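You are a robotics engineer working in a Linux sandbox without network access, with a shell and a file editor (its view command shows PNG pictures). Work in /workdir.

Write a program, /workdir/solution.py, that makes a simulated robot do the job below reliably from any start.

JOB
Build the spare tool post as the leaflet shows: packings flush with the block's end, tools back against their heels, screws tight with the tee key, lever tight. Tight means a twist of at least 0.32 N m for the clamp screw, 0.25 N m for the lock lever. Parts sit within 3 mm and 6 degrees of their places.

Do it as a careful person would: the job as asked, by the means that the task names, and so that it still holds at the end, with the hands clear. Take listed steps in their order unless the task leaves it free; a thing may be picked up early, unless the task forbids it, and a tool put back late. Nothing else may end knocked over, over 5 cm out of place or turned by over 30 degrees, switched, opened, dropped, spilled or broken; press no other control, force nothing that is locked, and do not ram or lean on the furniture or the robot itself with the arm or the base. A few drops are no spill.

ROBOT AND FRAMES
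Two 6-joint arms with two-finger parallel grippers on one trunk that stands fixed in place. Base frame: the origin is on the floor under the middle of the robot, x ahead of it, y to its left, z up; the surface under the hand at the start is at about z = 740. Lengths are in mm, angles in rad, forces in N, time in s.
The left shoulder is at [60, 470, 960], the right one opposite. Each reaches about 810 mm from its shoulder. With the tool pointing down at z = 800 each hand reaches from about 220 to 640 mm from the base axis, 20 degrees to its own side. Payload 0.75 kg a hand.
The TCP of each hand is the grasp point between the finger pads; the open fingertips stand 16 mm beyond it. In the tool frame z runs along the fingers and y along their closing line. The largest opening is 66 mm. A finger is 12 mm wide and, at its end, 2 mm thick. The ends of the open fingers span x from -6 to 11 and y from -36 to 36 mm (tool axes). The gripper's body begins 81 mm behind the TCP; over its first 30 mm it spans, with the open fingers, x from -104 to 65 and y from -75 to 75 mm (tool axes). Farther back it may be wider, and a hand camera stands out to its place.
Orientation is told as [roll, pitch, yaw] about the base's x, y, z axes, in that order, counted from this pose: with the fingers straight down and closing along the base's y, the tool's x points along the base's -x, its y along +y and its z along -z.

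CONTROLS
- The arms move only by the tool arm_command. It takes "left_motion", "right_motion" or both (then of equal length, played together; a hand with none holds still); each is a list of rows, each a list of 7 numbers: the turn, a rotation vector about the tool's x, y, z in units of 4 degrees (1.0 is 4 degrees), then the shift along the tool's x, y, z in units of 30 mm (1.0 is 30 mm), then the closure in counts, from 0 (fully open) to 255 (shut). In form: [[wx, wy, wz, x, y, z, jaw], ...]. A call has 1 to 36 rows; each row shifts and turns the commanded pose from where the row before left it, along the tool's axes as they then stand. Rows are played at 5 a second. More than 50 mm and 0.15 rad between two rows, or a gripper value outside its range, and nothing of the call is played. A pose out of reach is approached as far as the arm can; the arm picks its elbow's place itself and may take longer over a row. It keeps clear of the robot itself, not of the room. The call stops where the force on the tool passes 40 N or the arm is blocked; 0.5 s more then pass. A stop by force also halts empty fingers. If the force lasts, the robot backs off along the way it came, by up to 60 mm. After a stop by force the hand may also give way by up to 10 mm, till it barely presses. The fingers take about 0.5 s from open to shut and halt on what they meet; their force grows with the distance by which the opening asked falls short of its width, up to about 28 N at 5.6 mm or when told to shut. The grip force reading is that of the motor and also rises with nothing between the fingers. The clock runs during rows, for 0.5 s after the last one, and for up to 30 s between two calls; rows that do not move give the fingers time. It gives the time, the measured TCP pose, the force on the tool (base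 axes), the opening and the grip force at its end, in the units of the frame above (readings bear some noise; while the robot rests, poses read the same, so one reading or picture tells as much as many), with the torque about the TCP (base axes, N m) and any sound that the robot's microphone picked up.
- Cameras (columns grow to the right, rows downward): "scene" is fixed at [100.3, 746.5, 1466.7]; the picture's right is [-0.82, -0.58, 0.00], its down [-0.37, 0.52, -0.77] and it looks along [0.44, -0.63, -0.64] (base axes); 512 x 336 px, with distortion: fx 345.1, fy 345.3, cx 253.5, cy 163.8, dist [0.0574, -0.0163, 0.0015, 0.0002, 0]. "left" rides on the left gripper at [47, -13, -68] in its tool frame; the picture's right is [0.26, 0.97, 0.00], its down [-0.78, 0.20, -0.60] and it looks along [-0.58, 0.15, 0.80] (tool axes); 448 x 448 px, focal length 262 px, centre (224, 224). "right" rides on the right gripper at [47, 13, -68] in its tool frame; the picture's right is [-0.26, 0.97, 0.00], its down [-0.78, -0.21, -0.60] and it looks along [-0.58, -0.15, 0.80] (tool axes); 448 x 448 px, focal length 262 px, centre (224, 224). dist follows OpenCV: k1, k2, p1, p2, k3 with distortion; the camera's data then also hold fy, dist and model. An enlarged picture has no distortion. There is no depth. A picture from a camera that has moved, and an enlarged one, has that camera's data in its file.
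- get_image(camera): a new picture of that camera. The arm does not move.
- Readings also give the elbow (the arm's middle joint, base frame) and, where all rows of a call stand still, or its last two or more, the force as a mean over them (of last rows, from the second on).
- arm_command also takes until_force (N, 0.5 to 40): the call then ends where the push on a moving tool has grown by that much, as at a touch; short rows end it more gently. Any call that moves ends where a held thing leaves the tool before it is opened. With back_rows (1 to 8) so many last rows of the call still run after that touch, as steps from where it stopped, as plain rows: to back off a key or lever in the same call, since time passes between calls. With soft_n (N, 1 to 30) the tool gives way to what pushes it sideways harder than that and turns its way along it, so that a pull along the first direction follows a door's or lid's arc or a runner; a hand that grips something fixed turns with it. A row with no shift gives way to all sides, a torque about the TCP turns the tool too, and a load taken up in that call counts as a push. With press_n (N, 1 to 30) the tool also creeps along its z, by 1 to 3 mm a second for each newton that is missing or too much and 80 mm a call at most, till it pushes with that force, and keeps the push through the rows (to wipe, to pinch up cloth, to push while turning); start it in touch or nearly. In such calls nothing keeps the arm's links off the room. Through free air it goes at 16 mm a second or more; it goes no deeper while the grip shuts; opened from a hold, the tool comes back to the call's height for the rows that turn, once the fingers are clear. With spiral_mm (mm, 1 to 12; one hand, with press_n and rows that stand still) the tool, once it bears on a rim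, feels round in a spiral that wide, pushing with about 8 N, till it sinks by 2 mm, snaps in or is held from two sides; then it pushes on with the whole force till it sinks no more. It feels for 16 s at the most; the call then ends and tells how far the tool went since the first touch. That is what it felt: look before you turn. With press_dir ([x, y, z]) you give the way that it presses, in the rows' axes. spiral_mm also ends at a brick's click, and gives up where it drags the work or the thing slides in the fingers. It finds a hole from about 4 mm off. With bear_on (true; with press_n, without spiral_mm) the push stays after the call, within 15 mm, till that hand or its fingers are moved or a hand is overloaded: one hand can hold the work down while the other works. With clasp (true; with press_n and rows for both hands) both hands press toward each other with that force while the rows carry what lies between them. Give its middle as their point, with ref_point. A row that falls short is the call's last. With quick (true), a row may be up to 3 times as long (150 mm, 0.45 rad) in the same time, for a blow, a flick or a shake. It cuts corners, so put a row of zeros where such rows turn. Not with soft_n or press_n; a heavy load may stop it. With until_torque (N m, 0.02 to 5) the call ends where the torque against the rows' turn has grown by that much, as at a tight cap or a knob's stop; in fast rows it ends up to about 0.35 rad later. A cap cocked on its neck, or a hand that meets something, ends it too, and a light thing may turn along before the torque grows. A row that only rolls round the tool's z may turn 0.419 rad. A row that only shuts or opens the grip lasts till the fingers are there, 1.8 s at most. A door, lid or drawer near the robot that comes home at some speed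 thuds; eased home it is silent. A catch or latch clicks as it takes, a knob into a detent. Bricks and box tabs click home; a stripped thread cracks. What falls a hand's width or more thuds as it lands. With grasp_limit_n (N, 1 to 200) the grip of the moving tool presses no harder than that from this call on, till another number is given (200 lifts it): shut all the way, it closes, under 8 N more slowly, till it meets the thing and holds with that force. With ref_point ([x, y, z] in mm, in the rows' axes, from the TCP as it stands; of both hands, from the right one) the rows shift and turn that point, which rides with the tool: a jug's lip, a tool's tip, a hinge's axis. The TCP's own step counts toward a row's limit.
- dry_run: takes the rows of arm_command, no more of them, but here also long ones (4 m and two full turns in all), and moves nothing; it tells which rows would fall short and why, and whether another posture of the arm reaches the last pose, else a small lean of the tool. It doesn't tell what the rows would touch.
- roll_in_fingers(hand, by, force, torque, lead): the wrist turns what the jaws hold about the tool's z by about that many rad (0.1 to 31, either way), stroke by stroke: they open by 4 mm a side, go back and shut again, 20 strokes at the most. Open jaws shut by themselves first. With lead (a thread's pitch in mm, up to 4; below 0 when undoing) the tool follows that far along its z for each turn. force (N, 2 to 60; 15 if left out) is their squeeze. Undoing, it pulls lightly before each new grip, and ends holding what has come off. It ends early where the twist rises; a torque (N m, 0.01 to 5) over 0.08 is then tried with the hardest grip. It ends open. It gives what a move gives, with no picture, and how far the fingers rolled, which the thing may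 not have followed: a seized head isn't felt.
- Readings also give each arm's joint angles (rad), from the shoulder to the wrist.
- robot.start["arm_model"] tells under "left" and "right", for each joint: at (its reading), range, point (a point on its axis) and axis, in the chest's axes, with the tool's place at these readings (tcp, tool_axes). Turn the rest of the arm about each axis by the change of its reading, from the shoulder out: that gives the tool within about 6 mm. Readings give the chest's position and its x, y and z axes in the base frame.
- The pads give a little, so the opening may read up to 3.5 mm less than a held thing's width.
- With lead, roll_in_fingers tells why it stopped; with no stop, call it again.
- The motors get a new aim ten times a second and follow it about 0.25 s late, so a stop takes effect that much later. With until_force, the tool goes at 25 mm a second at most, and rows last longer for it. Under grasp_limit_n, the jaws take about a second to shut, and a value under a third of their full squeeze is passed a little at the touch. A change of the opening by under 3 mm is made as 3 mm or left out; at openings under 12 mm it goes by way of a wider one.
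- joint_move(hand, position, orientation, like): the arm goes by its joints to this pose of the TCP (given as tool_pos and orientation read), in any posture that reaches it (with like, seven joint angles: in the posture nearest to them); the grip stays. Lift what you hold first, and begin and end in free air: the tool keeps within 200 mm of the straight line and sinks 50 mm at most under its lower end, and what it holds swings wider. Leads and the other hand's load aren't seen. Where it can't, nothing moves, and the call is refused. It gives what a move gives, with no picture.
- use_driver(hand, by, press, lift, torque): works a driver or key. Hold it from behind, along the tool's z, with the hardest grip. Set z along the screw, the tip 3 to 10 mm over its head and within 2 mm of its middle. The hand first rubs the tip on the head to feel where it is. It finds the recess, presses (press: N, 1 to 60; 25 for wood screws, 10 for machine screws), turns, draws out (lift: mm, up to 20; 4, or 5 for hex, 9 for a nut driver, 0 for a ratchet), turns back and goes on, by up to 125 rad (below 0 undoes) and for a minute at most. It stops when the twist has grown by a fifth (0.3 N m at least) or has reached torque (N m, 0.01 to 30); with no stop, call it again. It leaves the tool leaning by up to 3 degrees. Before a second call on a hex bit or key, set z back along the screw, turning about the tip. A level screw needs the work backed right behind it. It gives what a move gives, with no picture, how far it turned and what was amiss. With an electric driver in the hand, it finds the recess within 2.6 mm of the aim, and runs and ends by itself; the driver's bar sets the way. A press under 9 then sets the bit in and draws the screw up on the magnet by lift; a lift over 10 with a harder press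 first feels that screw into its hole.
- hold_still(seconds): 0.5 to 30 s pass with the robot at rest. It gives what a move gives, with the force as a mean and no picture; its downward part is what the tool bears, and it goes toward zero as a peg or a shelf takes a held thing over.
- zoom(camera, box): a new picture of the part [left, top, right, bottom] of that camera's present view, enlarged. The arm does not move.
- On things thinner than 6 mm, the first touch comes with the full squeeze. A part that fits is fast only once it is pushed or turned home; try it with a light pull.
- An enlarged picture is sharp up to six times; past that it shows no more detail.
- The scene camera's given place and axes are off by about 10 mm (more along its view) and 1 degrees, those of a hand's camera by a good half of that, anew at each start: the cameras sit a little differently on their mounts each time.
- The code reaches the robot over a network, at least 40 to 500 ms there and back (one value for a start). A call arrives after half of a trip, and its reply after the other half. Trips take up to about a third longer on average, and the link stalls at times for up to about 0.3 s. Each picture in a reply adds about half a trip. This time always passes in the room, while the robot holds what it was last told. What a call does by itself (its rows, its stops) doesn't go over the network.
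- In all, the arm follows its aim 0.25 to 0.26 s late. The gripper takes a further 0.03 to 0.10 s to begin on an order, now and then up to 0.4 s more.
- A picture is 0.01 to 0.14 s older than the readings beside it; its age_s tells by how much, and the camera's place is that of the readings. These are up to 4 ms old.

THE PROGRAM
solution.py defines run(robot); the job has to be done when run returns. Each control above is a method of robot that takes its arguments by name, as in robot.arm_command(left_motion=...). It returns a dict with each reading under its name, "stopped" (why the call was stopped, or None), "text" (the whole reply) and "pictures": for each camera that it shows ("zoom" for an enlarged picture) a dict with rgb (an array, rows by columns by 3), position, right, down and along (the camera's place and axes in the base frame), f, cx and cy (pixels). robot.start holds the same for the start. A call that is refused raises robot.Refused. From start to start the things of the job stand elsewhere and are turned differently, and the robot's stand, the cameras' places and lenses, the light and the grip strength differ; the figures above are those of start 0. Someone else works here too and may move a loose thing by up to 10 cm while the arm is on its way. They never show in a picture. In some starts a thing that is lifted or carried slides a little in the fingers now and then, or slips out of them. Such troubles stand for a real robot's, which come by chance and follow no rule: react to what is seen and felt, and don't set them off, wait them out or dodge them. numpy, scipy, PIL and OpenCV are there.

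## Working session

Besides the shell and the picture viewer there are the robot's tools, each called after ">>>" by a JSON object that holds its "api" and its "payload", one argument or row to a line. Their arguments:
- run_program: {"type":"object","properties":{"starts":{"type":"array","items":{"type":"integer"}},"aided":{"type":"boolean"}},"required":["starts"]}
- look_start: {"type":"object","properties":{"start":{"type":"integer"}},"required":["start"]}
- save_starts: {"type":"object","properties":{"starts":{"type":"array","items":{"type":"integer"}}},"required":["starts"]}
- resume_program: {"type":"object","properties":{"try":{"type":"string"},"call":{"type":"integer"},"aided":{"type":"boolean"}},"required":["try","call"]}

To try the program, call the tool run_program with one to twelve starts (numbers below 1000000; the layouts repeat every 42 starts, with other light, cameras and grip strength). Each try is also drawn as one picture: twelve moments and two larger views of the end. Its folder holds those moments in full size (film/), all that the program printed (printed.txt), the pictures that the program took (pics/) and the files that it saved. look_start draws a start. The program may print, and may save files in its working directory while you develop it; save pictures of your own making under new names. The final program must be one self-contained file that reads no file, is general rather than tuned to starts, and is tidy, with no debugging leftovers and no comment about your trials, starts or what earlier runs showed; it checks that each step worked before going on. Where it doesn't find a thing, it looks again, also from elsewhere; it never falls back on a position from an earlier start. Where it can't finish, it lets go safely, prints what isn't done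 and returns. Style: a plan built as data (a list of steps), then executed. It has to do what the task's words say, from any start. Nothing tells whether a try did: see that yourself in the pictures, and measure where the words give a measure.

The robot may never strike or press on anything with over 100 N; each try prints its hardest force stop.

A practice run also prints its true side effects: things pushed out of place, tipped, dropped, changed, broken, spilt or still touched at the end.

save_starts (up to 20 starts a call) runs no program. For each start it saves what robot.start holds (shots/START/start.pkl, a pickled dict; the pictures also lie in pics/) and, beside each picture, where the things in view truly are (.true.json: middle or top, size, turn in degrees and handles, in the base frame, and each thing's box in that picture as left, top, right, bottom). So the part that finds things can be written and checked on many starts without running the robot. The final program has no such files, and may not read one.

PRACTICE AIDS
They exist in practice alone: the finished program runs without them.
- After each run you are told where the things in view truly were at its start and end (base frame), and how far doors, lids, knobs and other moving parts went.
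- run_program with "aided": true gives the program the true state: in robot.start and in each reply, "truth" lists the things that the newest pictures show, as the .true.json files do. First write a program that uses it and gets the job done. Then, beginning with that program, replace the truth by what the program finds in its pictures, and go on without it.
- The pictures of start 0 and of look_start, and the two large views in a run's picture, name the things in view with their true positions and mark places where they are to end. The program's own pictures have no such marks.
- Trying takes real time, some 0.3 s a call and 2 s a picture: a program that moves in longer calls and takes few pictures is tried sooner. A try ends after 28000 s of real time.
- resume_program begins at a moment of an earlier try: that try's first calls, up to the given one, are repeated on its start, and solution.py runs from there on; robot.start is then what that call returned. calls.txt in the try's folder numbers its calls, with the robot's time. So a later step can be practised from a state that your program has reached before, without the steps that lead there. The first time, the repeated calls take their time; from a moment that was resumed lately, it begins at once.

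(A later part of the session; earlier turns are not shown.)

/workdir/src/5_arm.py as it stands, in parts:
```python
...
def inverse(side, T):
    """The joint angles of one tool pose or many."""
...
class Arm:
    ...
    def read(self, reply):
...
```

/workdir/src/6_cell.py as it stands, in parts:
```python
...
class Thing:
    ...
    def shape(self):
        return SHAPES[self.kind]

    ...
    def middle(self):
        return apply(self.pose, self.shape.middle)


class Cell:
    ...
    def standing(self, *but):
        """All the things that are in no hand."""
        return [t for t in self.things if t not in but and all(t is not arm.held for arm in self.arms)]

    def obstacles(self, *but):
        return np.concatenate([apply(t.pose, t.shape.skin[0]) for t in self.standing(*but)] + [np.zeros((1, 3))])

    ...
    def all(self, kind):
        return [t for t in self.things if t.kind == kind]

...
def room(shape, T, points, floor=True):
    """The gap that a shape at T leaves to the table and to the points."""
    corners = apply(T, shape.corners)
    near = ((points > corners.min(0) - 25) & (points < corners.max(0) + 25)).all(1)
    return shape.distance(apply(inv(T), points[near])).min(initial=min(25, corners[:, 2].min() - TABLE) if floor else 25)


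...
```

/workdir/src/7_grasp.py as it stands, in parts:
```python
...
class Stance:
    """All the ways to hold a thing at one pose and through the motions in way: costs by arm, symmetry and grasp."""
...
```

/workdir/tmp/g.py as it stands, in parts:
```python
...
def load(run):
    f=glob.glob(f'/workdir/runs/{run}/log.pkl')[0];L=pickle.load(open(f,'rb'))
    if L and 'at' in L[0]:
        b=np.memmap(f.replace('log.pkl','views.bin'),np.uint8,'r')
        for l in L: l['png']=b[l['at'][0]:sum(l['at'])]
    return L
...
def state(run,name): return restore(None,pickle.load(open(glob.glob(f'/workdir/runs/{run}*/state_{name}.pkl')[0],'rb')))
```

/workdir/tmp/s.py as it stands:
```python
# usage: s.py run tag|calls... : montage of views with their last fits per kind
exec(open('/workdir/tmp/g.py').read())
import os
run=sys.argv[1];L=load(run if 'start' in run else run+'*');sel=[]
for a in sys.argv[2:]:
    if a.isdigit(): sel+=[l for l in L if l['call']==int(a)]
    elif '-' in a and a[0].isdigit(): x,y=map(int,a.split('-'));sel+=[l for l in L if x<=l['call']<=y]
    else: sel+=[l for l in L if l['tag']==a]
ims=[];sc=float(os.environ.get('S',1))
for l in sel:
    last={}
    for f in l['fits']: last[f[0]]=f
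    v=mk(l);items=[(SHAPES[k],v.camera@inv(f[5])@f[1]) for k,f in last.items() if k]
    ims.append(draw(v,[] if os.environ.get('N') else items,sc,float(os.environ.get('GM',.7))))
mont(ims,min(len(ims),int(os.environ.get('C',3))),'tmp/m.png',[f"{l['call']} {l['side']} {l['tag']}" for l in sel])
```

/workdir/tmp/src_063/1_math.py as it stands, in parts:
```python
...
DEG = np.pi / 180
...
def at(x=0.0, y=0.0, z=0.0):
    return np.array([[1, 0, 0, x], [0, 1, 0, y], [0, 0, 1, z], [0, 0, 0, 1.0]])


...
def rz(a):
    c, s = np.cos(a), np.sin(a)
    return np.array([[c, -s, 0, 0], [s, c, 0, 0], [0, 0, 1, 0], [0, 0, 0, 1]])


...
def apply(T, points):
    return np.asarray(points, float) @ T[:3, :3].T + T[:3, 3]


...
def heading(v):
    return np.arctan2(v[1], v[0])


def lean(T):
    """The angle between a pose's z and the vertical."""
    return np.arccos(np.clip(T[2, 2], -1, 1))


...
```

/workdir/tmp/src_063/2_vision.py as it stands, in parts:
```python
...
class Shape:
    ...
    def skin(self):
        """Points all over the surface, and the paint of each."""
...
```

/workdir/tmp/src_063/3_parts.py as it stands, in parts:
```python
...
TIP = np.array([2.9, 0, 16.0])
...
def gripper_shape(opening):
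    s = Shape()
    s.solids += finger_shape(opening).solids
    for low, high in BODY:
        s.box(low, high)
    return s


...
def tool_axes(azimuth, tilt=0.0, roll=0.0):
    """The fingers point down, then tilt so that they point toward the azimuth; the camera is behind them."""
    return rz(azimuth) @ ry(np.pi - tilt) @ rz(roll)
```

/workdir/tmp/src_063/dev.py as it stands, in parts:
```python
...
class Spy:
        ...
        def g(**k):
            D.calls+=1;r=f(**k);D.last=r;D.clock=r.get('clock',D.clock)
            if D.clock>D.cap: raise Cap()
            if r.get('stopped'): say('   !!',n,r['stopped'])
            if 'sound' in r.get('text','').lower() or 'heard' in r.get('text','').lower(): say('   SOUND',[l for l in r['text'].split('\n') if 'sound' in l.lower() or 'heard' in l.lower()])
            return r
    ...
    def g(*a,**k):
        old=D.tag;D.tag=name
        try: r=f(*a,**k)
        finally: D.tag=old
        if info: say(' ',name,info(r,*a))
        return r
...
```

View /workdir/tmp/m.png

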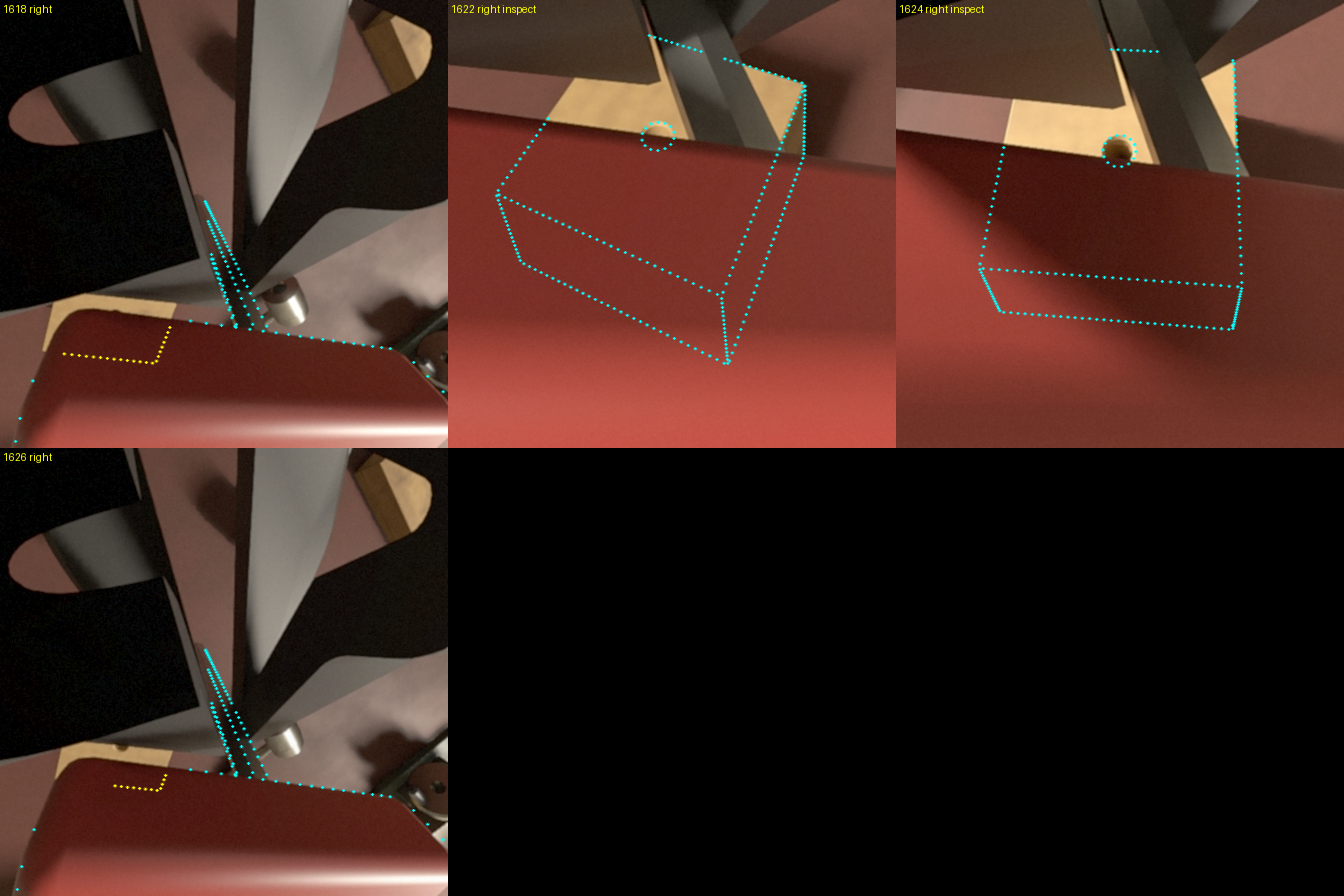

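```bash
cd /workdir; python - <<'EOF'
exec(open('/workdir/tmp/g.py').read())
import re
for r in sorted(glob.glob('runs/064*')):
    L=load(r[5:])
    for l in L:
        f=[(x[0],round(x[2],2),x[3]) for x in l['fits']]
        if l['tag']=='' and any(x[0]=='key block' for x in f): print(r,l['call'],l['side'],f)
EOF
```

```text
runs/064_start126 63 right [('key block', np.float64(0.76), 121), ('key block', np.float64(0.78), 53), ('key block', np.float64(0.78), 121), ('key block', np.float64(0.79), 53), ('key block', np.float64(0.22), 109), ('key block', np.float64(0.28), 46), ('key block', np.float64(0.78), 121), ('key block', np.float64(0.79), 53), ('key block', np.float64(0.78), 121), ('key block', np.float64(0.79), 53), ('key', np.float64(0.49), 128), ('key', np.float64(0.52), 53), ('key', np.float64(0.49), 128), ('key', np.float64(0.52), 53), ('key', np.float64(0.45), 118), ('key', np.float64(0.51), 53), ('key', np.float64(0.1), 115), ('key', np.float64(0.12), 51), ('key', np.float64(0.5), 118), ('key', np.float64(0.52), 53), ('key', np.float64(0.13), 111), ('key', np.float64(0.1), 53), ('key', np.float64(0.05), 120), ('key', np.float64(0.06), 61), ('key', np.float64(0.18), 106), ('key', np.float64(0.18), 53), ('key', np.float64(0.06), 120), ('key', np.float64(0.05), 61), ('key', np.float64(0.13), 117), ('key', np.float64(0.11), 58), ('lever', np.float64(0.38), 84), ('lever', np.float64(0.39), 48), ('lever', np.float64(0.33), 84), ('lever', np.float64(0.38), 49), ('lever', np.float64(0.31), 85), ('lever', np.float64(0.35), 49), ('lever', np.float64(0.19), 95), ('lever', np.float64(0.17), 57), ('packing', np.float64(0.37), 78), ('packing', np.float64(0.26), 35), ('collar', np.float64(0.7), 54), ('collar', np.float64(0.74), 29), ('collar', np.float64(0.28), 37), ('collar',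 np.float64(0.21), 22), ('collar', np.float64(0.3), 53), ('collar', np.float64(0.27), 29), ('collar', np.float64(0.26), 38), ('collar', np.float64(0.29), 22), ('collar', np.float64(0.32), 54), ('collar', np.float64(0.29), 29), ('collar', np.float64(0.29), 54), ('collar', np.float64(0.34), 30), ('collar', np.float64(0.04), 36), ('collar', np.float64(0.07), 14), ('washer', np.float64(0.37), 49), ('washer', np.float64(0.41), 22)]
runs/064_start126 65 right [('key block', np.float64(0.76), 121), ('key block', np.float64(0.77), 68), ('key block', np.float64(0.78), 121), ('key block', np.float64(0.79), 68), ('key block', np.float64(0.22), 109), ('key block', np.float64(0.2), 56), ('key block', np.float64(0.78), 121), ('key block', np.float64(0.79), 68), ('key block', np.float64(0.78), 121), ('key block', np.float64(0.79), 68), ('key', np.float64(0.49), 128), ('key', np.float64(0.52), 75), ('key', np.float64(0.49), 128), ('key', np.float64(0.52), 75), ('key', np.float64(0.45), 118), ('key', np.float64(0.51), 66), ('key', np.float64(0.1), 115), ('key', np.float64(0.12), 64), ('key', np.float64(0.5), 118), ('key', np.float64(0.51), 66), ('key', np.float64(0.13), 111), ('key', np.float64(0.18), 58), ('key', np.float64(0.05), 120), ('key', np.float64(0.04), 59), ('key', np.float64(0.18), 106), ('key', np.float64(0.18), 53), ('key', np.float64(0.06), 120), ('key', np.float64(0.08), 59), ('key', np.float64(0.13), 117), ('key', np.float64(0.14), 59), ('tool', np.float64(0.29), 92), ('tool', np.float64(0.36), 44), ('lever', np.float64(0.21), 87), ('lever', np.float64(0.12), 35), ('lever', np.float64(0.27), 85), ('lever', np.float64(0.24), 30), ('packing', np.float64(0.37), 78), ('packing', np.float64(0.46), 45), ('washer', np.float64(0.37), 49), ('washer', np.float64(0.37), 27), ('screw',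 np.float64(0.07), 58), ('screw', np.float64(0.14), 28), ('screw', np.float64(0.07), 58), ('screw', np.float64(0.14), 28), ('screw', np.float64(0.07), 58), ('screw', np.float64(0.14), 28), ('screw', np.float64(0.07), 58), ('screw', np.float64(0.14), 28)]
runs/064_start126 136 right [('key block', np.float64(0.78), 121), ('key block', np.float64(0.79), 53), ('key block', np.float64(0.76), 121), ('key block', np.float64(0.79), 53), ('key block', np.float64(0.74), 121), ('key block', np.float64(0.78), 53), ('key block', np.float64(0.78), 121), ('key block', np.float64(0.79), 53), ('key block', np.float64(0.78), 121), ('key block', np.float64(0.79), 53), ('key', np.float64(0.5), 128), ('key', np.float64(0.51), 53), ('key', np.float64(0.5), 128), ('key', np.float64(0.51), 53), ('key', np.float64(0.43), 118), ('key', np.float64(0.48), 53), ('key', np.float64(0.44), 78), ('key', np.float64(0.43), 43), ('key', np.float64(0.49), 119), ('key', np.float64(0.51), 53), ('key', np.float64(0.13), 111), ('key', np.float64(0.1), 53), ('key', np.float64(0.09), 118), ('key', np.float64(0.05), 60), ('key', np.float64(0.17), 106), ('key', np.float64(0.18), 53), ('key', np.float64(0.04), 118), ('key', np.float64(0.07), 60), ('key', np.float64(0.16), 124), ('key', np.float64(0.16), 60), ('lever', np.float64(0.28), 84), ('lever', np.float64(0.36), 48), ('lever', np.float64(0.32), 84), ('lever', np.float64(0.34), 49), ('lever', np.float64(0.19), 94), ('lever', np.float64(0.16), 57), ('collar', np.float64(0.71), 54), ('collar', np.float64(0.74), 29), ('collar', np.float64(0.3), 37), ('collar', np.float64(0.33), 21), ('collar', np.float64(0.33), 53), ('collar', np.float64(0.3), 29), ('collar', np.float64(0.37), 54), ('collar', np.float64(0.3), 29), ('collar', np.float64(0.27), 38), ('collar', np.float64(0.3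), 22), ('collar', np.float64(0.26), 54), ('collar', np.float64(0.28), 30), ('collar', np.float64(0.7), 51), ('collar', np.float64(0.73), 29), ('washer', np.float64(0.34), 49), ('washer', np.float64(0.4), 22), ('screw', np.float64(0.09), 35), ('screw', 0.0, 0)]
runs/064_start126 138 right [('key block', np.float64(0.78), 121), ('key block', np.float64(0.78), 68), ('key block', np.float64(0.76), 121), ('key block', np.float64(0.77), 68), ('key block', np.float64(0.74), 121), ('key block', np.float64(0.76), 68), ('key block', np.float64(0.78), 121), ('key block', np.float64(0.78), 68), ('key block', np.float64(0.78), 121), ('key block', np.float64(0.78), 68), ('key', np.float64(0.5), 128), ('key', np.float64(0.51), 75), ('key', np.float64(0.5), 128), ('key', np.float64(0.51), 75), ('key', np.float64(0.43), 118), ('key', np.float64(0.47), 66), ('key', np.float64(0.44), 78), ('key', np.float64(0.55), 33), ('key', np.float64(0.49), 119), ('key', np.float64(0.51), 66), ('key', np.float64(0.13), 111), ('key', np.float64(0.16), 58), ('key', np.float64(0.09), 118), ('key', np.float64(0.13), 58), ('key', np.float64(0.17), 106), ('key', np.float64(0.18), 53), ('key', np.float64(0.04), 118), ('key', np.float64(0.02), 58), ('key', np.float64(0.16), 124), ('key', np.float64(0.14), 58), ('tool', np.float64(0.32), 92), ('tool', np.float64(0.33), 44), ('lever', np.float64(0.24), 85), ('lever', np.float64(0.16), 34), ('lever', np.float64(0.25), 83), ('lever', np.float64(0.24), 28), ('washer', np.float64(0.34), 49), ('washer', np.float64(0.36), 27), ('screw', np.float64(0.08), 59), ('screw', np.float64(0.13), 28), ('screw', np.float64(0.08), 59), ('screw', np.float64(0.13), 28), ('screw', np.float64(0.08), 59), ('screw', np.float64(0.13), 28), ('screw', np.float64(0.08), 59), ('screw', np.float64(0.13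), 28)]
runs/064_start126 700 right [('key block', np.float64(0.77), 121), ('key block', np.float64(0.8), 53), ('key block', np.float64(0.78), 121), ('key block', np.float64(0.8), 53), ('key block', np.float64(0.63), 121), ('key block', np.float64(0.76), 53), ('key block', np.float64(0.78), 121), ('key block', np.float64(0.8), 53), ('key block', np.float64(0.39), 112), ('key block', np.float64(0.47), 53), ('key', np.float64(0.49), 128), ('key', np.float64(0.49), 53), ('key', np.float64(0.49), 128), ('key', np.float64(0.49), 53), ('key', np.float64(0.3), 116), ('key', np.float64(0.32), 51), ('key', np.float64(0.49), 118), ('key', np.float64(0.49), 53), ('key', np.float64(0.44), 76), ('key', np.float64(0.47), 43), ('key', np.float64(0.05), 114), ('key', np.float64(0.06), 61), ('key', np.float64(0.13), 111), ('key', np.float64(0.12), 53), ('key', np.float64(0.18), 106), ('key', np.float64(0.18), 53), ('key', np.float64(0.34), 137), ('key', np.float64(0.19), 58), ('key', np.float64(0.05), 112), ('key', np.float64(0.04), 53), ('lever', np.float64(0.22), 90), ('lever', np.float64(0.2), 52), ('lever', np.float64(0.29), 84), ('lever', np.float64(0.35), 48), ('lever', np.float64(0.31), 84), ('lever', np.float64(0.34), 49), ('lever', np.float64(0.26), 84), ('lever', np.float64(0.36), 49), ('collar', np.float64(0.7), 54), ('collar', np.float64(0.73), 29), ('collar', np.float64(0.28), 38), ('collar', np.float64(0.26), 22), ('collar', np.float64(0.25), 39), ('collar', np.float64(0.31), 22), ('collar', np.float64(0.28), 53), ('collar', np.float64(0.23), 29), ('collar', np.float64(0.29), 54), ('collar', np.float64(0.35), 30), ('collar', np.float64(0.37), 43), ('collar', np.float64(0.2), 18), ('washer', np.float64(0.36), 49), ('washer', np.float64(0.4), 22), ('screw', np.float64(0.06),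 36), ('screw', 0.0, 0), ('screw', np.float64(0.06), 36), ('screw', 0.0, 0), ('screw', np.float64(0.06), 36), ('screw', 0.0, 0)]
runs/064_start126 702 right [('key block', np.float64(0.77), 121), ('key block', np.float64(0.78), 68), ('key block', np.float64(0.78), 121), ('key block', np.float64(0.78), 68), ('key block', np.float64(0.63), 121), ('key block', np.float64(0.77), 68), ('key block', np.float64(0.78), 121), ('key block', np.float64(0.78), 68), ('key block', np.float64(0.39), 112), ('key block', np.float64(0.39), 68), ('key', np.float64(0.49), 128), ('key', np.float64(0.5), 75), ('key', np.float64(0.49), 128), ('key', np.float64(0.5), 75), ('key', np.float64(0.3), 116), ('key', np.float64(0.29), 65), ('key', np.float64(0.49), 118), ('key', np.float64(0.51), 66), ('key', np.float64(0.44), 76), ('key', np.float64(0.51), 33), ('key', np.float64(0.05), 114), ('key', np.float64(0.03), 53), ('key', np.float64(0.13), 111), ('key', np.float64(0.16), 58), ('key', np.float64(0.18), 106), ('key', np.float64(0.19), 53), ('key', np.float64(0.34), 137), ('key', np.float64(0.46), 78), ('key', np.float64(0.05), 112), ('key', np.float64(0.07), 59), ('lever', np.float64(0.23), 88), ('lever', np.float64(0.19), 34), ('collar', np.float64(0.09), 20), ('collar', 0.0, 0), ('washer', np.float64(0.36), 49), ('washer', np.float64(0.36), 27), ('screw', np.float64(0.1), 56), ('screw', np.float64(0.14), 27), ('screw', np.float64(0.1), 56), ('screw', np.float64(0.14), 27), ('screw', np.float64(0.08), 29), ('screw', 0.0, 0)]
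runs/064_start126 1618 right [('key', np.float64(0.53), 116), ('key', np.float64(0.43), 81), ('key', np.float64(0.41), 64), ('key', np.float64(0.45), 117), ('key', np.float64(0.69), 73), ('key block', 0.0, 0), ('key block', 0.0, 0)]
runs/064_start126 1626 right [('key', np.float64(0.67), 72), ('key block', 0.0, 0), ('key block', 0.0, 0)]
runs/064_start126 1634 right [('key', np.float64(0.69), 73), ('key block', 0.0, 0), ('key block', 0.0, 0)]
runs/064_start126 1642 right [('key', np.float64(0.7), 73), ('key block', 0.0, 0), ('key block', 0.0, 0)]
runs/064_start126 1649 right [('key', np.float64(0.71), 73), ('key block', 0.0, 0), ('key block', 0.0, 0)]
runs/064_start126 1656 right [('key', np.float64(0.66), 82), ('key block', 0.0, 0), ('key block', 0.0, 0)]
runs/064_start126 1663 right [('key', np.float64(0.66), 80), ('key block', 0.0, 0), ('key block', 0.0, 0)]
runs/064_start127 63 right [('key block', np.float64(0.54), 121), ('key block', np.float64(0.62), 68), ('key block', np.float64(0.55), 121), ('key block', np.float64(0.63), 68), ('key block', np.float64(0.55), 121), ('key block', np.float64(0.63), 68), ('key block', np.float64(0.55), 121), ('key block', np.float64(0.63), 68), ('key block', np.float64(0.45), 121), ('key block', np.float64(0.56), 68), ('key', np.float64(0.5), 121), ('key', np.float64(0.56), 70), ('key', np.float64(0.5), 121), ('key', np.float64(0.56), 70), ('key', np.float64(0.31), 123), ('key', np.float64(0.37), 80), ('key', np.float64(0.39), 124), ('key', np.float64(0.42), 70), ('key', np.float64(0.27), 80), ('key', np.float64(0.37), 30), ('key', np.float64(0.09), 122), ('key', np.float64(0.06), 54), ('key', np.float64(0.07), 110), ('key', np.float64(0.04), 58), ('key', np.float64(0.09), 111), ('key', np.float64(0.08), 60), ('key', np.float64(0.07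), 145), ('key', np.float64(0.08), 59), ('key', np.float64(0.13), 130), ('key', np.float64(0.14), 86), ('collar', np.float64(0.16), 40), ('collar', np.float64(0.16), 9), ('washer', np.float64(0.17), 54), ('washer', np.float64(0.17), 27), ('screw', np.float64(0.4), 53), ('screw', np.float64(0.42), 19), ('screw', np.float64(0.36), 52), ('screw', np.float64(0.44), 25), ('screw', np.float64(0.4), 58), ('screw', np.float64(0.4), 26), ('screw', np.float64(0.4), 53), ('screw', np.float64(0.42), 19), ('screw', np.float64(0.36), 52), ('screw', np.float64(0.44), 25), ('screw', np.float64(0.4), 58), ('screw', np.float64(0.4), 26), ('screw', np.float64(0.3), 63), ('screw', np.float64(0.32), 32), ('screw', np.float64(0.25), 63), ('screw', np.float64(0.27), 31), ('screw', np.float64(0.4), 53), ('screw', np.float64(0.42), 19), ('screw', np.float64(0.36), 52), ('screw', np.float64(0.44), 25), ('screw', np.float64(0.3), 63), ('screw', np.float64(0.32), 32), ('screw', np.float64(0.25), 63), ('screw', np.float64(0.27), 31), ('screw', np.float64(0.23), 45), ('screw', np.float64(0.26), 20), ('screw', np.float64(0.36), 52), ('screw', np.float64(0.44), 25), ('screw', np.float64(0.25), 63), ('screw', np.float64(0.27), 31), ('screw', np.float64(0.27), 63), ('screw', np.float64(0.29), 32), ('screw', np.float64(0.27), 58), ('screw', np.float64(0.27), 26)]
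runs/064_start127 69 right [('leaflet', np.float64(0.51), 148), ('leaflet', np.float64(0.57), 76), ('leaflet', np.float64(0.24), 217), ('leaflet', np.float64(0.22), 126), ('key block', np.float64(0.54), 121), ('key block', np.float64(0.65), 53), ('key block', np.float64(0.55), 121), ('key block', np.float64(0.66), 53), ('key block', np.float64(0.55), 121), ('key block', np.float64(0.65), 53), ('key block', np.float64(0.55), 121), ('key block', np.float64(0.66), 53), ('key block', np.float64(0.45), 121), ('key block', np.float64(0.48), 53), ('key', np.float64(0.09), 122), ('key', np.float64(0.12), 68), ('key', np.float64(0.07), 110), ('key', np.float64(0.1), 52), ('key', np.float64(0.09), 111), ('key', np.float64(0.1), 51), ('key', np.float64(0.07), 145), ('key', np.float64(0.08), 87), ('key', np.float64(0.13), 130), ('key', np.float64(0.11), 51), ('tool', np.float64(0.47), 90), ('tool', np.float64(0.53), 45), ('lever', np.float64(0.54), 85), ('lever', np.float64(0.41), 32), ('lever', np.float64(0.3), 81), ('lever', np.float64(0.32), 34), ('lever', np.float64(0.4), 87), ('lever', np.float64(0.45), 37), ('lever', np.float64(0.33), 78), ('lever', np.float64(0.27), 46), ('washer', np.float64(0.17), 54), ('washer', np.float64(0.13), 27), ('screw', np.float64(0.36), 52), ('screw', np.float64(0.46), 27), ('screw', np.float64(0.4), 58), ('screw', np.float64(0.53), 32), ('screw', np.float64(0.36), 52), ('screw', np.float64(0.46), 27), ('screw', np.float64(0.4), 58), ('screw', np.float64(0.53), 32), ('screw', np.float64(0.25), 63), ('screw', np.float64(0.23), 32), ('screw', np.float64(0.36), 52), ('screw', np.float64(0.46), 27), ('screw', np.float64(0.25), 63), ('screw', np.float64(0.23), 32), ('screw', np.float64(0.36), 52), ('screw', np.float64(0.46), 27), ('screw', np.float64(0.25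), 63), ('screw', np.float64(0.23), 32), ('screw', np.float64(0.27), 63), ('screw', np.float64(0.19), 31), ('screw', np.float64(0.27), 58), ('screw', np.float64(0.22), 32)]
< truncated lines 16-47 >
...), 50), ('lever', np.float64(0.04), 16), ('collar', np.float64(0.07), 18), ('collar', 0.0, 0), ('collar', np.float64(0.31), 36), ('collar', 0.0, 0), ('washer', np.float64(0.68), 49), ('washer', np.float64(0.78), 22), ('washer', np.float64(0.41), 49), ('washer', np.float64(0.34), 22), ('washer', np.float64(0.35), 49), ('washer', np.float64(0.3), 22), ('washer', np.float64(0.49), 49), ('washer', np.float64(0.21), 22), ('washer', np.float64(0.44), 49), ('washer', np.float64(0.23), 22), ('screw', np.float64(0.39), 46), ('screw', np.float64(0.48), 21), ('screw', np.float64(0.25), 40), ('screw', np.float64(0.6), 10), ('screw', np.float64(0.31), 40), ('screw', np.float64(0.52), 13), ('screw', np.float64(0.16), 40), ('screw', np.float64(0.38), 9), ('screw', np.float64(0.17), 45), ('screw', np.float64(0.3), 13), ('screw', np.float64(0.39), 46), ('screw', np.float64(0.48), 21), ('screw', np.float64(0.25), 40), ('screw', np.float64(0.6), 10), ('screw', np.float64(0.31), 40), ('screw', np.float64(0.52), 13), ('screw', np.float64(0.16), 40), ('screw', np.float64(0.38), 9), ('screw', np.float64(0.17), 45), ('screw', np.float64(0.3), 13), ('screw', np.float64(0.16), 40), ('screw', np.float64(0.38), 9), ('screw', np.float64(0.17), 45), ('screw', np.float64(0.3), 13), ('screw', np.float64(0.16), 40), ('screw', np.float64(0.38), 9), ('screw', np.float64(0.13), 33), ('screw', np.float64(0.32), 10), ('screw', np.float64(0.17), 45), ('screw', np.float64(0.3), 13)]
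runs/064_start138 1459 right [('key', np.float64(0.86), 151), ('key block', np.float64(0.93), 47), ('key block', np.float64(0.94), 46)]
runs/064_start139 64 right [('leaflet', np.float64(0.13), 49), ('leaflet', np.float64(0.14), 36), ('key block', np.float64(0.81), 121), ('key block', np.float64(0.85), 53), ('key block', np.float64(0.82), 121), ('key block', np.float64(0.85), 53), ('key block', np.float64(0.8), 121), ('key block', np.float64(0.82), 53), ('key block', np.float64(0.13), 109), ('key block', np.float64(0.14), 53), ('key block', np.float64(0.81), 121), ('key block', np.float64(0.85), 53), ('key', np.float64(0.5), 120), ('key', np.float64(0.48), 53), ('key', np.float64(0.5), 120), ('key', np.float64(0.48), 53), ('key', np.float64(0.35), 118), ('key', np.float64(0.35), 51), ('key', np.float64(0.35), 118), ('key', np.float64(0.35), 51), ('key', np.float64(0.34), 113), ('key', np.float64(0.34), 59), ('key', np.float64(0.17), 94), ('key', np.float64(0.14), 41), ('key', np.float64(0.18), 93), ('key', np.float64(0.21), 41), ('tool', np.float64(0.33), 99), ('tool', np.float64(0.3), 45), ('tool', np.float64(0.35), 99), ('tool', np.float64(0.33), 42), ('lever', np.float64(0.32), 109), ('lever', np.float64(0.3), 54), ('lever', np.float64(0.46), 84), ('lever', np.float64(0.39), 34), ('lever', np.float64(0.29), 87), ('lever', np.float64(0.19), 37), ('lever', np.float64(0.3), 109), ('lever', np.float64(0.28), 55), ('lever', np.float64(0.22), 71), ('lever', np.float64(0.23), 36), ('lever', np.float64(0.27), 88), ('lever', np.float64(0.26), 51), ('lever', np.float64(0.31), 86), ('lever', np.float64(0.27), 49), ('collar', np.float64(0.77), 53), ('collar', np.float64(0.74), 29), ('collar', np.float64(0.24), 52), ('collar', np.float64(0.29), 30), ('collar', np.float64(0.24), 39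), ('collar', np.float64(0.16), 18), ('collar', np.float64(0.29), 52), ('collar', np.float64(0.35), 22), ('collar', np.float64(0.25), 52), ('collar', np.float64(0.15), 22), ('collar', np.float64(0.27), 44), ('collar', np.float64(0.26), 22), ('screw', np.float64(0.15), 42), ('screw', np.float64(0.12), 30)]
runs/064_start139 66 right [('key block', np.float64(0.81), 121), ('key block', np.float64(0.81), 68), ('key block', np.float64(0.82), 121), ('key block', np.float64(0.81), 68), ('key block', np.float64(0.8), 121), ('key block', np.float64(0.79), 68), ('key block', np.float64(0.13), 109), ('key block', np.float64(0.12), 56), ('key block', np.float64(0.81), 121), ('key block', np.float64(0.81), 68), ('key', np.float64(0.5), 120), ('key', np.float64(0.52), 77), ('key', np.float64(0.5), 120), ('key', np.float64(0.52), 67), ('key', np.float64(0.35), 118), ('key', np.float64(0.35), 67), ('key', np.float64(0.35), 118), ('key', np.float64(0.35), 67), ('key', np.float64(0.34), 113), ('key', np.float64(0.36), 62), ('key', np.float64(0.17), 94), ('key', np.float64(0.16), 53), ('key', np.float64(0.18), 93), ('key', np.float64(0.18), 52), ('lever', np.float64(0.25), 106), ('lever', np.float64(0.25), 54), ('lever', np.float64(0.33), 71), ('lever', np.float64(0.27), 34), ('collar', np.float64(0.17), 48), ('collar', np.float64(0.25), 24)]
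runs/064_start139 1164 right [('key', np.float64(0.74), 88), ('key block', np.float64(0.85), 66), ('key block', np.float64(0.85), 66)]
runs/064_start140 61 right [('key block', np.float64(0.81), 107), ('key block', np.float64(0.81), 49), ('key block', np.float64(0.82), 107), ('key block', np.float64(0.8), 53), ('key block', np.float64(0.82), 121), ('key block', np.float64(0.8), 53), ('key block', np.float64(0.81), 121), ('key block', np.float64(0.8), 53), ('key block', np.float64(0.36), 102), ('key block', np.float64(0.41), 44), ('peg', np.float64(0.79), 53), ('peg', np.float64(0.78), 23), ('peg', np.float64(0.79), 53), ('peg', np.float64(0.78), 23), ('key', np.float64(0.53), 120), ('key', np.float64(0.52), 53), ('key', np.float64(0.53), 120), ('key', np.float64(0.52), 53), ('key', np.float64(0.36), 131), ('key', np.float64(0.4), 54), ('key', np.float64(0.36), 131), ('key', np.float64(0.4), 54), ('key', np.float64(0.38), 120), ('key', np.float64(0.41), 53), ('key', np.float64(0.37), 127), ('key', np.float64(0.35), 56), ('key', np.float64(0.26), 94), ('key', np.float64(0.38), 41), ('lever', np.float64(0.09), 41), ('lever', np.float64(0.06), 11), ('lever', np.float64(0.23), 108), ('lever', np.float64(0.19), 50), ('lever', np.float64(0.22), 46), ('lever', np.float64(0.4), 16), ('lever', np.float64(0.18), 37), ('lever', np.float64(0.35), 10), ('lever', np.float64(0.25), 40), ('lever', np.float64(0.6), 10), ('lever', np.float64(0.37), 84), ('lever', np.float64(0.37), 36), ('collar', np.float64(0.69), 54), ('collar', np.float64(0.64), 24), ('collar', np.float64(0.39), 56), ('collar', np.float64(0.35), 27), ('collar', np.float64(0.38), 40), ('collar', np.float64(0.28), 19), ('collar', np.float64(0.34), 39), ('collar', np.float64(0.33), 19), ('collar', np.float64(0.17), 29), ('collar',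 0.0, 0), ('collar', np.float64(0.07), 23), ('collar', 0.0, 0), ('washer', np.float64(0.77), 47), ('washer', np.float64(0.81), 20), ('washer', np.float64(0.68), 49), ('washer', np.float64(0.78), 20), ('screw', np.float64(0.12), 35), ('screw', 0.0, 0), ('screw', np.float64(0.12), 55), ('screw', np.float64(0.2), 28), ('screw', np.float64(0.12), 35), ('screw', 0.0, 0), ('screw', np.float64(0.12), 55), ('screw', np.float64(0.2), 28), ('screw', np.float64(0.12), 35), ('screw', 0.0, 0), ('screw', np.float64(0.12), 55), ('screw', np.float64(0.2), 28), ('screw', np.float64(0.12), 35), ('screw', 0.0, 0), ('screw', np.float64(0.12), 55), ('screw', np.float64(0.2), 28)]
runs/064_start140 63 right [('key block', np.float64(0.81), 107), ('key block', np.float64(0.84), 68), ('key block', np.float64(0.82), 107), ('key block', np.float64(0.84), 68), ('key block', np.float64(0.82), 121), ('key block', np.float64(0.84), 68), ('key block', np.float64(0.81), 121), ('key block', np.float64(0.84), 68), ('key block', np.float64(0.36), 102), ('key block', np.float64(0.35), 56), ('key', np.float64(0.53), 120), ('key', np.float64(0.53), 67), ('key', np.float64(0.53), 120), ('key', np.float64(0.53), 67), ('key', np.float64(0.36), 131), ('key', np.float64(0.36), 77), ('key', np.float64(0.36), 131), ('key', np.float64(0.36), 77), ('key', np.float64(0.38), 120), ('key', np.float64(0.36), 67), ('key', np.float64(0.37), 127), ('key', np.float64(0.42), 71), ('key', np.float64(0.09), 117), ('key', np.float64(0.12), 59), ('key', np.float64(0.26), 94), ('key', np.float64(0.17), 53), ('key', np.float64(0.06), 108), ('key', np.float64(0.01), 60), ('tool', np.float64(0.4), 107), ('tool', np.float64(0.47), 62), ('lever', np.float64(0.56), 102), ('lever', np.float64(0.55), 48), ('lever', np.float64(0.36), 97),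 ('lever', np.float64(0.38), 48), ('lever', np.float64(0.09), 41), ('lever', np.float64(0.05), 12), ('lever', np.float64(0.4), 87), ('lever', np.float64(0.4), 37), ('lever', np.float64(0.25), 109), ('lever', np.float64(0.29), 55), ('collar', np.float64(0.07), 23), ('collar', np.float64(0.06), 18)]
runs/064_start140 1218 right [('key', np.float64(0.83), 143), ('key block', np.float64(0.96), 49), ('key block', np.float64(0.95), 48)]
runs/064_start142 61 right [('screw block', np.float64(0.81), 202), ('screw block', np.float64(0.85), 90), ('screw block', np.float64(0.81), 202), ('screw block', np.float64(0.85), 90), ('key block', np.float64(0.64), 100), ('key block', np.float64(0.86), 44), ('key block', np.float64(0.74), 100), ('key block', np.float64(0.87), 44), ('key block', np.float64(0.36), 100), ('key block', np.float64(0.49), 44), ('key block', np.float64(0.74), 100), ('key block', np.float64(0.87), 44), ('key block', np.float64(0.19), 109), ('key block', np.float64(0.2), 53), ('peg', np.float64(0.78), 64), ('peg', np.float64(0.66), 29), ('peg', np.float64(0.78), 64), ('peg', np.float64(0.66), 29), ('peg', np.float64(0.78), 64), ('peg', np.float64(0.66), 29), ('peg', np.float64(0.78), 64), ('peg', np.float64(0.68), 29), ('peg', np.float64(0.65), 64), ('peg', np.float64(0.64), 29), ('key', np.float64(0.5), 120), ('key', np.float64(0.5), 51), ('key', np.float64(0.5), 120), ('key', np.float64(0.5), 51), ('key', np.float64(0.18), 109), ('key', np.float64(0.28), 50), ('key', np.float64(0.49), 120), ('key', np.float64(0.49), 51), ('key', np.float64(0.35), 122), ('key', np.float64(0.37), 53), ('key', np.float64(0.08), 119), ('key', np.float64(0.13), 61), ('key', np.float64(0.11), 107), ('key', np.float64(0.14), 47), ('key', np.float64(0.23), 92), ('key', np.float64(0.37), 34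), ('key', np.float64(0.14), 122), ('key', np.float64(0.19), 46), ('key', np.float64(0.3), 128), ('key', np.float64(0.37), 51), ('collar', np.float64(0.22), 34), ('collar', np.float64(0.21), 29), ('collar', np.float64(0.15), 20), ('collar', np.float64(0.16), 20), ('washer', np.float64(0.78), 51), ('washer', np.float64(0.78), 23), ('washer', np.float64(0.42), 50), ('washer', np.float64(0.38), 23), ('washer', np.float64(0.39), 51), ('washer', np.float64(0.36), 23), ('washer', np.float64(0.28), 50), ('washer', np.float64(0.25), 23), ('washer', np.float64(0.38), 51), ('washer', np.float64(0.42), 23), ('washer', np.float64(0.49), 51), ('washer', np.float64(0.31), 23), ('screw', np.float64(0.38), 49), ('screw', np.float64(0.42), 31), ('screw', np.float64(0.27), 52), ('screw', np.float64(0.33), 34), ('screw', np.float64(0.27), 30), ('screw', np.float64(0.3), 30), ('screw', np.float64(0.3), 50), ('screw', np.float64(0.43), 30), ('screw', np.float64(0.27), 42), ('screw', np.float64(0.28), 32), ('screw', np.float64(0.12), 27), ('screw', np.float64(0.13), 27), ('screw', np.float64(0.07), 26), ('screw', np.float64(0.08), 24), ('screw', np.float64(0.38), 49), ('screw', np.float64(0.42), 31), ('screw', np.float64(0.27), 52), ('screw', np.float64(0.33), 34), ('screw', np.float64(0.27), 30), ('screw', np.float64(0.3), 30), ('screw', np.float64(0.3), 50), ('screw', np.float64(0.43), 30), ('screw', np.float64(0.27), 42), ('screw', np.float64(0.28), 32), ('screw', np.float64(0.12), 27), ('screw', np.float64(0.13), 27), ('screw', np.float64(0.48), 63), ('screw', np.float64(0.55), 31), ('screw', np.float64(0.07), 26), ('screw', np.float64(0.08), 24), ('screw', np.float64(0.12), 27), ('screw', np.float64(0.13), 27), ('screw', np.float64(0.48), 63), ('screw', np.float64(0.55), 31), ('screw', np.float64(0.38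), 50), ('screw', np.float64(0.37), 24), ('screw', np.float64(0.32), 50), ('screw', np.float64(0.44), 24), ('screw', np.float64(0.33), 64), ('screw', np.float64(0.41), 32), ('screw', np.float64(0.29), 44), ('screw', np.float64(0.23), 26), ('screw', np.float64(0.07), 26), ('screw', np.float64(0.08), 24), ('screw', np.float64(0.2), 30), ('screw', np.float64(0.24), 30), ('screw', np.float64(0.12), 27), ('screw', np.float64(0.13), 27), ('screw', np.float64(0.48), 63), ('screw', np.float64(0.55), 31), ('screw', np.float64(0.38), 50), ('screw', np.float64(0.37), 24), ('screw', np.float64(0.32), 50), ('screw', np.float64(0.44), 24), ('screw', np.float64(0.33), 64), ('screw', np.float64(0.41), 32), ('screw', np.float64(0.29), 44), ('screw', np.float64(0.23), 26), ('screw', np.float64(0.07), 26), ('screw', np.float64(0.08), 24), ('screw', np.float64(0.2), 30), ('screw', np.float64(0.24), 30)]
runs/064_start142 63 right [('key block', np.float64(0.64), 100), ('key block', np.float64(0.65), 56), ('key block', np.float64(0.74), 100), ('key block', np.float64(0.65), 56), ('key block', np.float64(0.36), 100), ('key block', np.float64(0.36), 56), ('key block', np.float64(0.74), 100), ('key block', np.float64(0.65), 56), ('key block', np.float64(0.19), 109), ('key block', np.float64(0.18), 57), ('key', np.float64(0.5), 120), ('key', np.float64(0.53), 69), ('key', np.float64(0.5), 120), ('key', np.float64(0.53), 69), ('key', np.float64(0.18), 109), ('key', np.float64(0.12), 59), ('key', np.float64(0.49), 120), ('key', np.float64(0.52), 69), ('key', np.float64(0.35), 122), ('key', np.float64(0.33), 69), ('key', np.float64(0.08), 119), ('key', np.float64(0.06), 58), ('key', np.float64(0.11), 107), ('key', np.float64(0.05), 59), ('key', np.float64(0.23), 92), ('key', np.float64(0.16), 58),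 ('key', np.float64(0.14), 122), ('key', np.float64(0.09), 76), ('key', np.float64(0.3), 128), ('key', np.float64(0.26), 77), ('lever', np.float64(0.32), 48), ('lever', np.float64(0.64), 15), ('lever', np.float64(0.24), 82), ('lever', np.float64(0.32), 35), ('collar', np.float64(0.75), 52), ('collar', np.float64(0.71), 24), ('collar', np.float64(0.24), 34), ('collar', np.float64(0.38), 17), ('collar', np.float64(0.46), 47), ('collar', np.float64(0.57), 25), ('collar', np.float64(0.46), 38), ('collar', np.float64(0.47), 17), ('collar', np.float64(0.26), 37), ('collar', np.float64(0.27), 16), ('collar', np.float64(0.33), 54), ('collar', np.float64(0.46), 25), ('screw', np.float64(0.56), 59), ('screw', np.float64(0.66), 30), ('screw', np.float64(0.56), 59), ('screw', np.float64(0.66), 30), ('screw', np.float64(0.56), 59), ('screw', np.float64(0.66), 30)]
runs/064_start142 1080 right [('key', np.float64(0.85), 86), ('key block', np.float64(0.95), 18), ('key block', np.float64(0.96), 18)]
```

```bash
cd /workdir; cat > tmp/t2.py <<'EOF'
exec(open('/workdir/tmp/g.py').read())
def say(*a): pass
c=state('064_start127',3);r=c.all('ring')[0];r.pose=at(658.8,-56.7,741.6)@rz(-165*DEG);c.fallen.add('ring')
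print([(t.kind,t.middle[:2].round().tolist()) for t in c.things])
s=Stance(c,r,r.pose);print('reach',[(x<np.inf).sum() for x in s.costs],s.costs.min())
for a,k,g in np.argwhere(s.costs<np.inf)[:40]:
    T=s.tools[k,g];pts=c.obstacles(r)
    print(a,k,g,round(s.costs[a,k,g],1),round(180-lean(T)/DEG),round(heading(T[:3,2])/DEG),[round(room(gripper_shape(64),T@at(z=-b),pts,False),1) for b in (0,15,30,45)],[t.kind for t in c.standing(r) if room(gripper_shape(64),T,apply(t.pose,t.shape.skin[0]),False)<1])
EOF
python tmp/t2.py | cut -c1-400 | head -30; python tmp/s.py 064_start127 226-228
```

```text
[('slide', [507.0, -75.0]), ('leaflet', [802.0, -76.0]), ('screw block', [393.0, -334.0]), ('key block', [513.0, -404.0]), ('peg', [369.0, -183.0]), ('block', [360.0, 146.0]), ('ring', [659.0, -57.0]), ('rest', [398.0, 307.0]), ('key', [514.0, -403.0]), ('tool', [501.0, 308.0]), ('tool', [732.0, 277.0]), ('lever', [595.0, -275.0]), ('packing', [420.0, 421.0]), ('packing', [337.0, 322.0]), ('sleeve
reach [np.int64(0), np.int64(0)] inf
```

View /workdir/runs/064_start127/film.png

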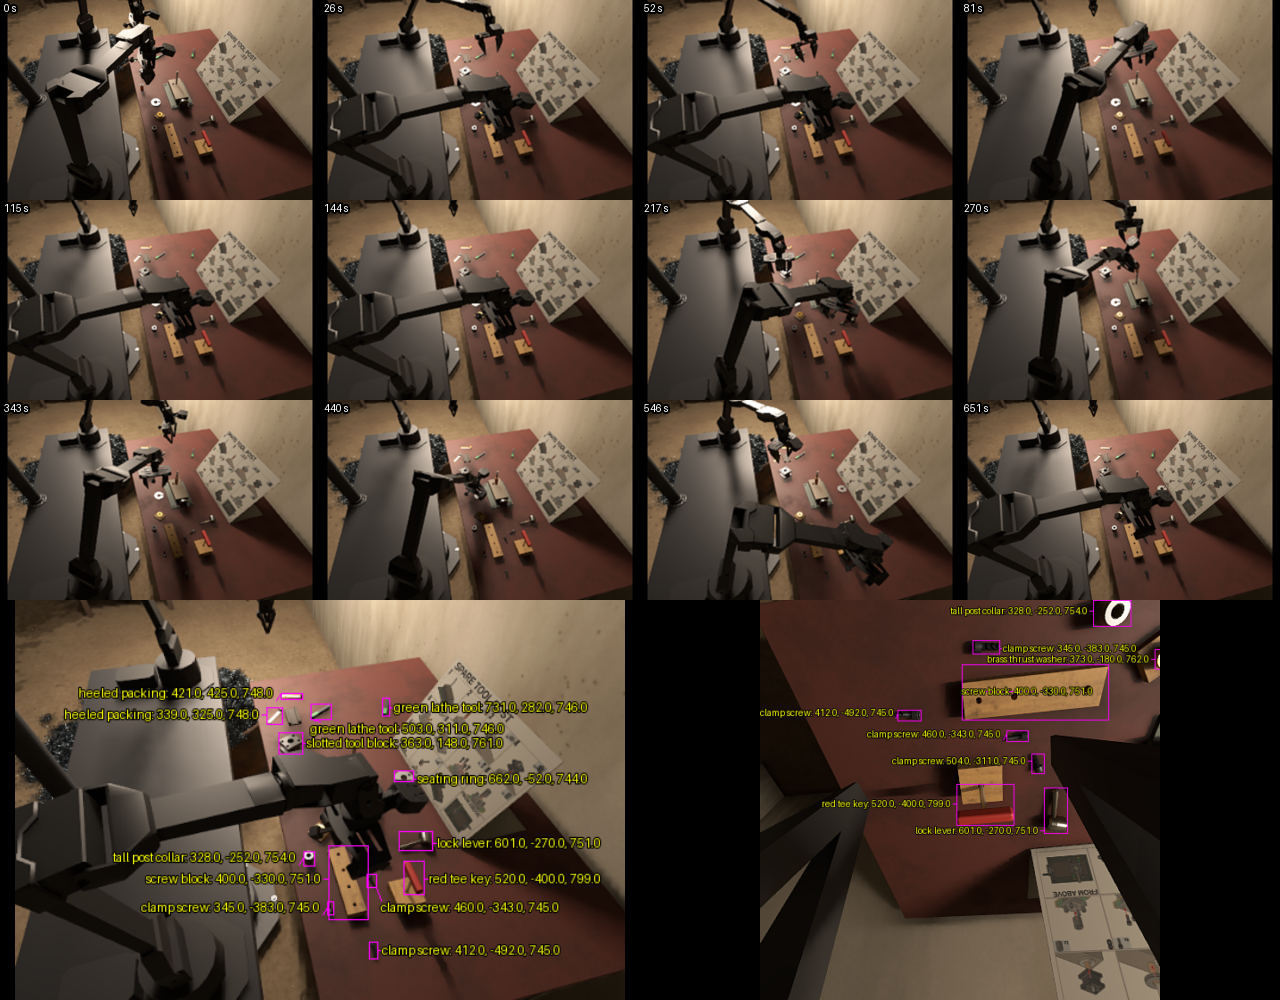

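```bash
cd /workdir; cat > tmp/t2.py <<'EOF'
exec(open('/workdir/tmp/g.py').read())
s=pickle.load(open(glob.glob('/workdir/shots/*/start.pkl')[0],'rb'))
print([j['range'] for j in s['arm_model']['right']['joints']] if 'joints' in s['arm_model']['right'] else s['arm_model']['right'])
for q2 in (1.12,1.17,1.2,1.25):
  row=[]
  for tilt in range(20,85,10):
    best=0
    for r in range(600,820,2):
        T=at(60+r,-470,744)@tool_axes(0,tilt*DEG)@at(*-TIP);q=inverse('right',T)
        if q[1]<q2 and q[2]>0.66: best=r
    row.append((tilt,best,round(apply(at(0,0,744)@tool_axes(0,tilt*DEG)@at(*-TIP),gripper_shape(0).corners)[:,2].min()-740,1)))
  print(q2,[(a,b) for a,b,c in row])
print([float(c) for a,b,c in row])
EOF
python tmp/t2.py | cut -c1-600
```

```text
{'at': [1.09676, 0.61628, 0.0, 0.61558, 0.0007, 1.92353, 1.09607], 'range': [[-3.05433, 3.05433], [-1.81514, 1.22173], [0.0, 0.0], [0.03491, 3.10669], [-3.05433, 3.05433], [-1.8326, 2.19911], [-3.05433, 3.05433]], 'point': [[60.0, -470.0, -48.1], [60.0, -470.0, 0.0], [60.0, -470.0, 0.0], [161.3, -272.5, 210.4], [247.4, -104.7, 276.9], [290.5, -20.7, 310.2], [289.7, -22.0, 205.4]], 'axis': [[0.0, 0.0, 1.0], [-0.8898, 0.4564, 0.0], [0.0, 0.0, 0.0], [-0.8898, 0.4564, 0.0], [0.4304, 0.8391, 0.3326], [-0.8899, 0.4562, 0.0007], [-0.0069, -0.012, -0.9999]], 'slides': [False, False, False, False, Fals
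1.12 [(20, 652), (30, 682), (40, 704), (50, 718), (60, 720), (70, 706), (80, 670)]
1.17 [(20, 660), (30, 690), (40, 714), (50, 730), (60, 734), (70, 724), (80, 694)]
1.2 [(20, 660), (30, 694), (40, 720), (50, 736), (60, 740), (70, 732), (80, 708)]
1.25 [(20, 660), (30, 694), (40, 724), (50, 744), (60, 752), (70, 746), (80, 726)]
[2.3, 1.4, 0.7, 0.1, -11.6, -28.6, -44.6]
```

```bash
cd /workdir; cat > tmp/t2.py <<'EOF'
exec(open('/workdir/tmp/g.py').read())
rows=[]
for f in glob.glob('runs/06[0-4]*/moves.pkl'):
    for m in pickle.load(open(f,'rb')):
        if m['path'][-1][1]>1.11: rows.append((round(m['path'][-1][1],3),round(m['q'][1],3),round(m['cmd'][1],3),round(m['q'][2],2),f[5:17],m['call'],m['tag']))
rows.sort(reverse=True)
for r in rows[:14]: print(*r)
print(len(rows))
EOF
python tmp/t2.py; cat tmp/cov.py
```

```text
1.147 1.148 1.115 0.63 064_start126 194 
1.139 1.206 1.166 0.61 064_start126 192 
1.13 1.136 1.102 0.73 064_start134 527 
1.129 1.128 1.098 0.91 064_start136 1293 take
1.128 1.127 1.098 0.92 064_start136 1294 take
1.127 1.127 1.097 0.91 064_start136 1295 take
1.126 1.129 1.096 0.91 064_start136 1292 take
1.126 1.123 1.095 0.93 064_start136 1290 take
1.126 1.117 1.1 0.81 064_start129 727 take
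1.125 1.124 1.095 0.92 064_start136 1291 take
1.122 1.11 1.083 0.77 064_start126 188 
1.121 1.111 1.098 0.83 064_start129 728 take
1.12 1.121 1.088 0.94 063_start134 1293 take
1.12 1.115 1.101 0.82 064_start129 730 take
23
exec(open('/workdir/tmp/g.py').read())
def say(*a): pass
import os
if os.environ.get('X'): exec(os.environ['X'])
c=state('063_start134',27)
c.things=[c.slide]
kind=sys.argv[1]
for k in map(int,sys.argv[2].split(',')):
  for r in map(int,sys.argv[3].split(',')):
    row=[]
    for yaw in range(0,360,15):
        T=at(*(shoulder('right')*[1,1,0]+TABLE*Z))@rz(20*DEG)@at(r)@rz(yaw*DEG)@LIES[kind][k]
        t=Thing(kind,T);out='  -  '
        for skew in (0,14,-14,28,-28,42,-42,56,-56):
            s=Stance(c,t,T,skew=skew*DEG)
            if s.is_possible():
                a,g=s.best();out=f'{abs(skew):2d}/{s.costs[a,:,g].min():<2.0f}';break
        row.append(out)
    print(kind,k,r,' '.join(row),flush=True)
```

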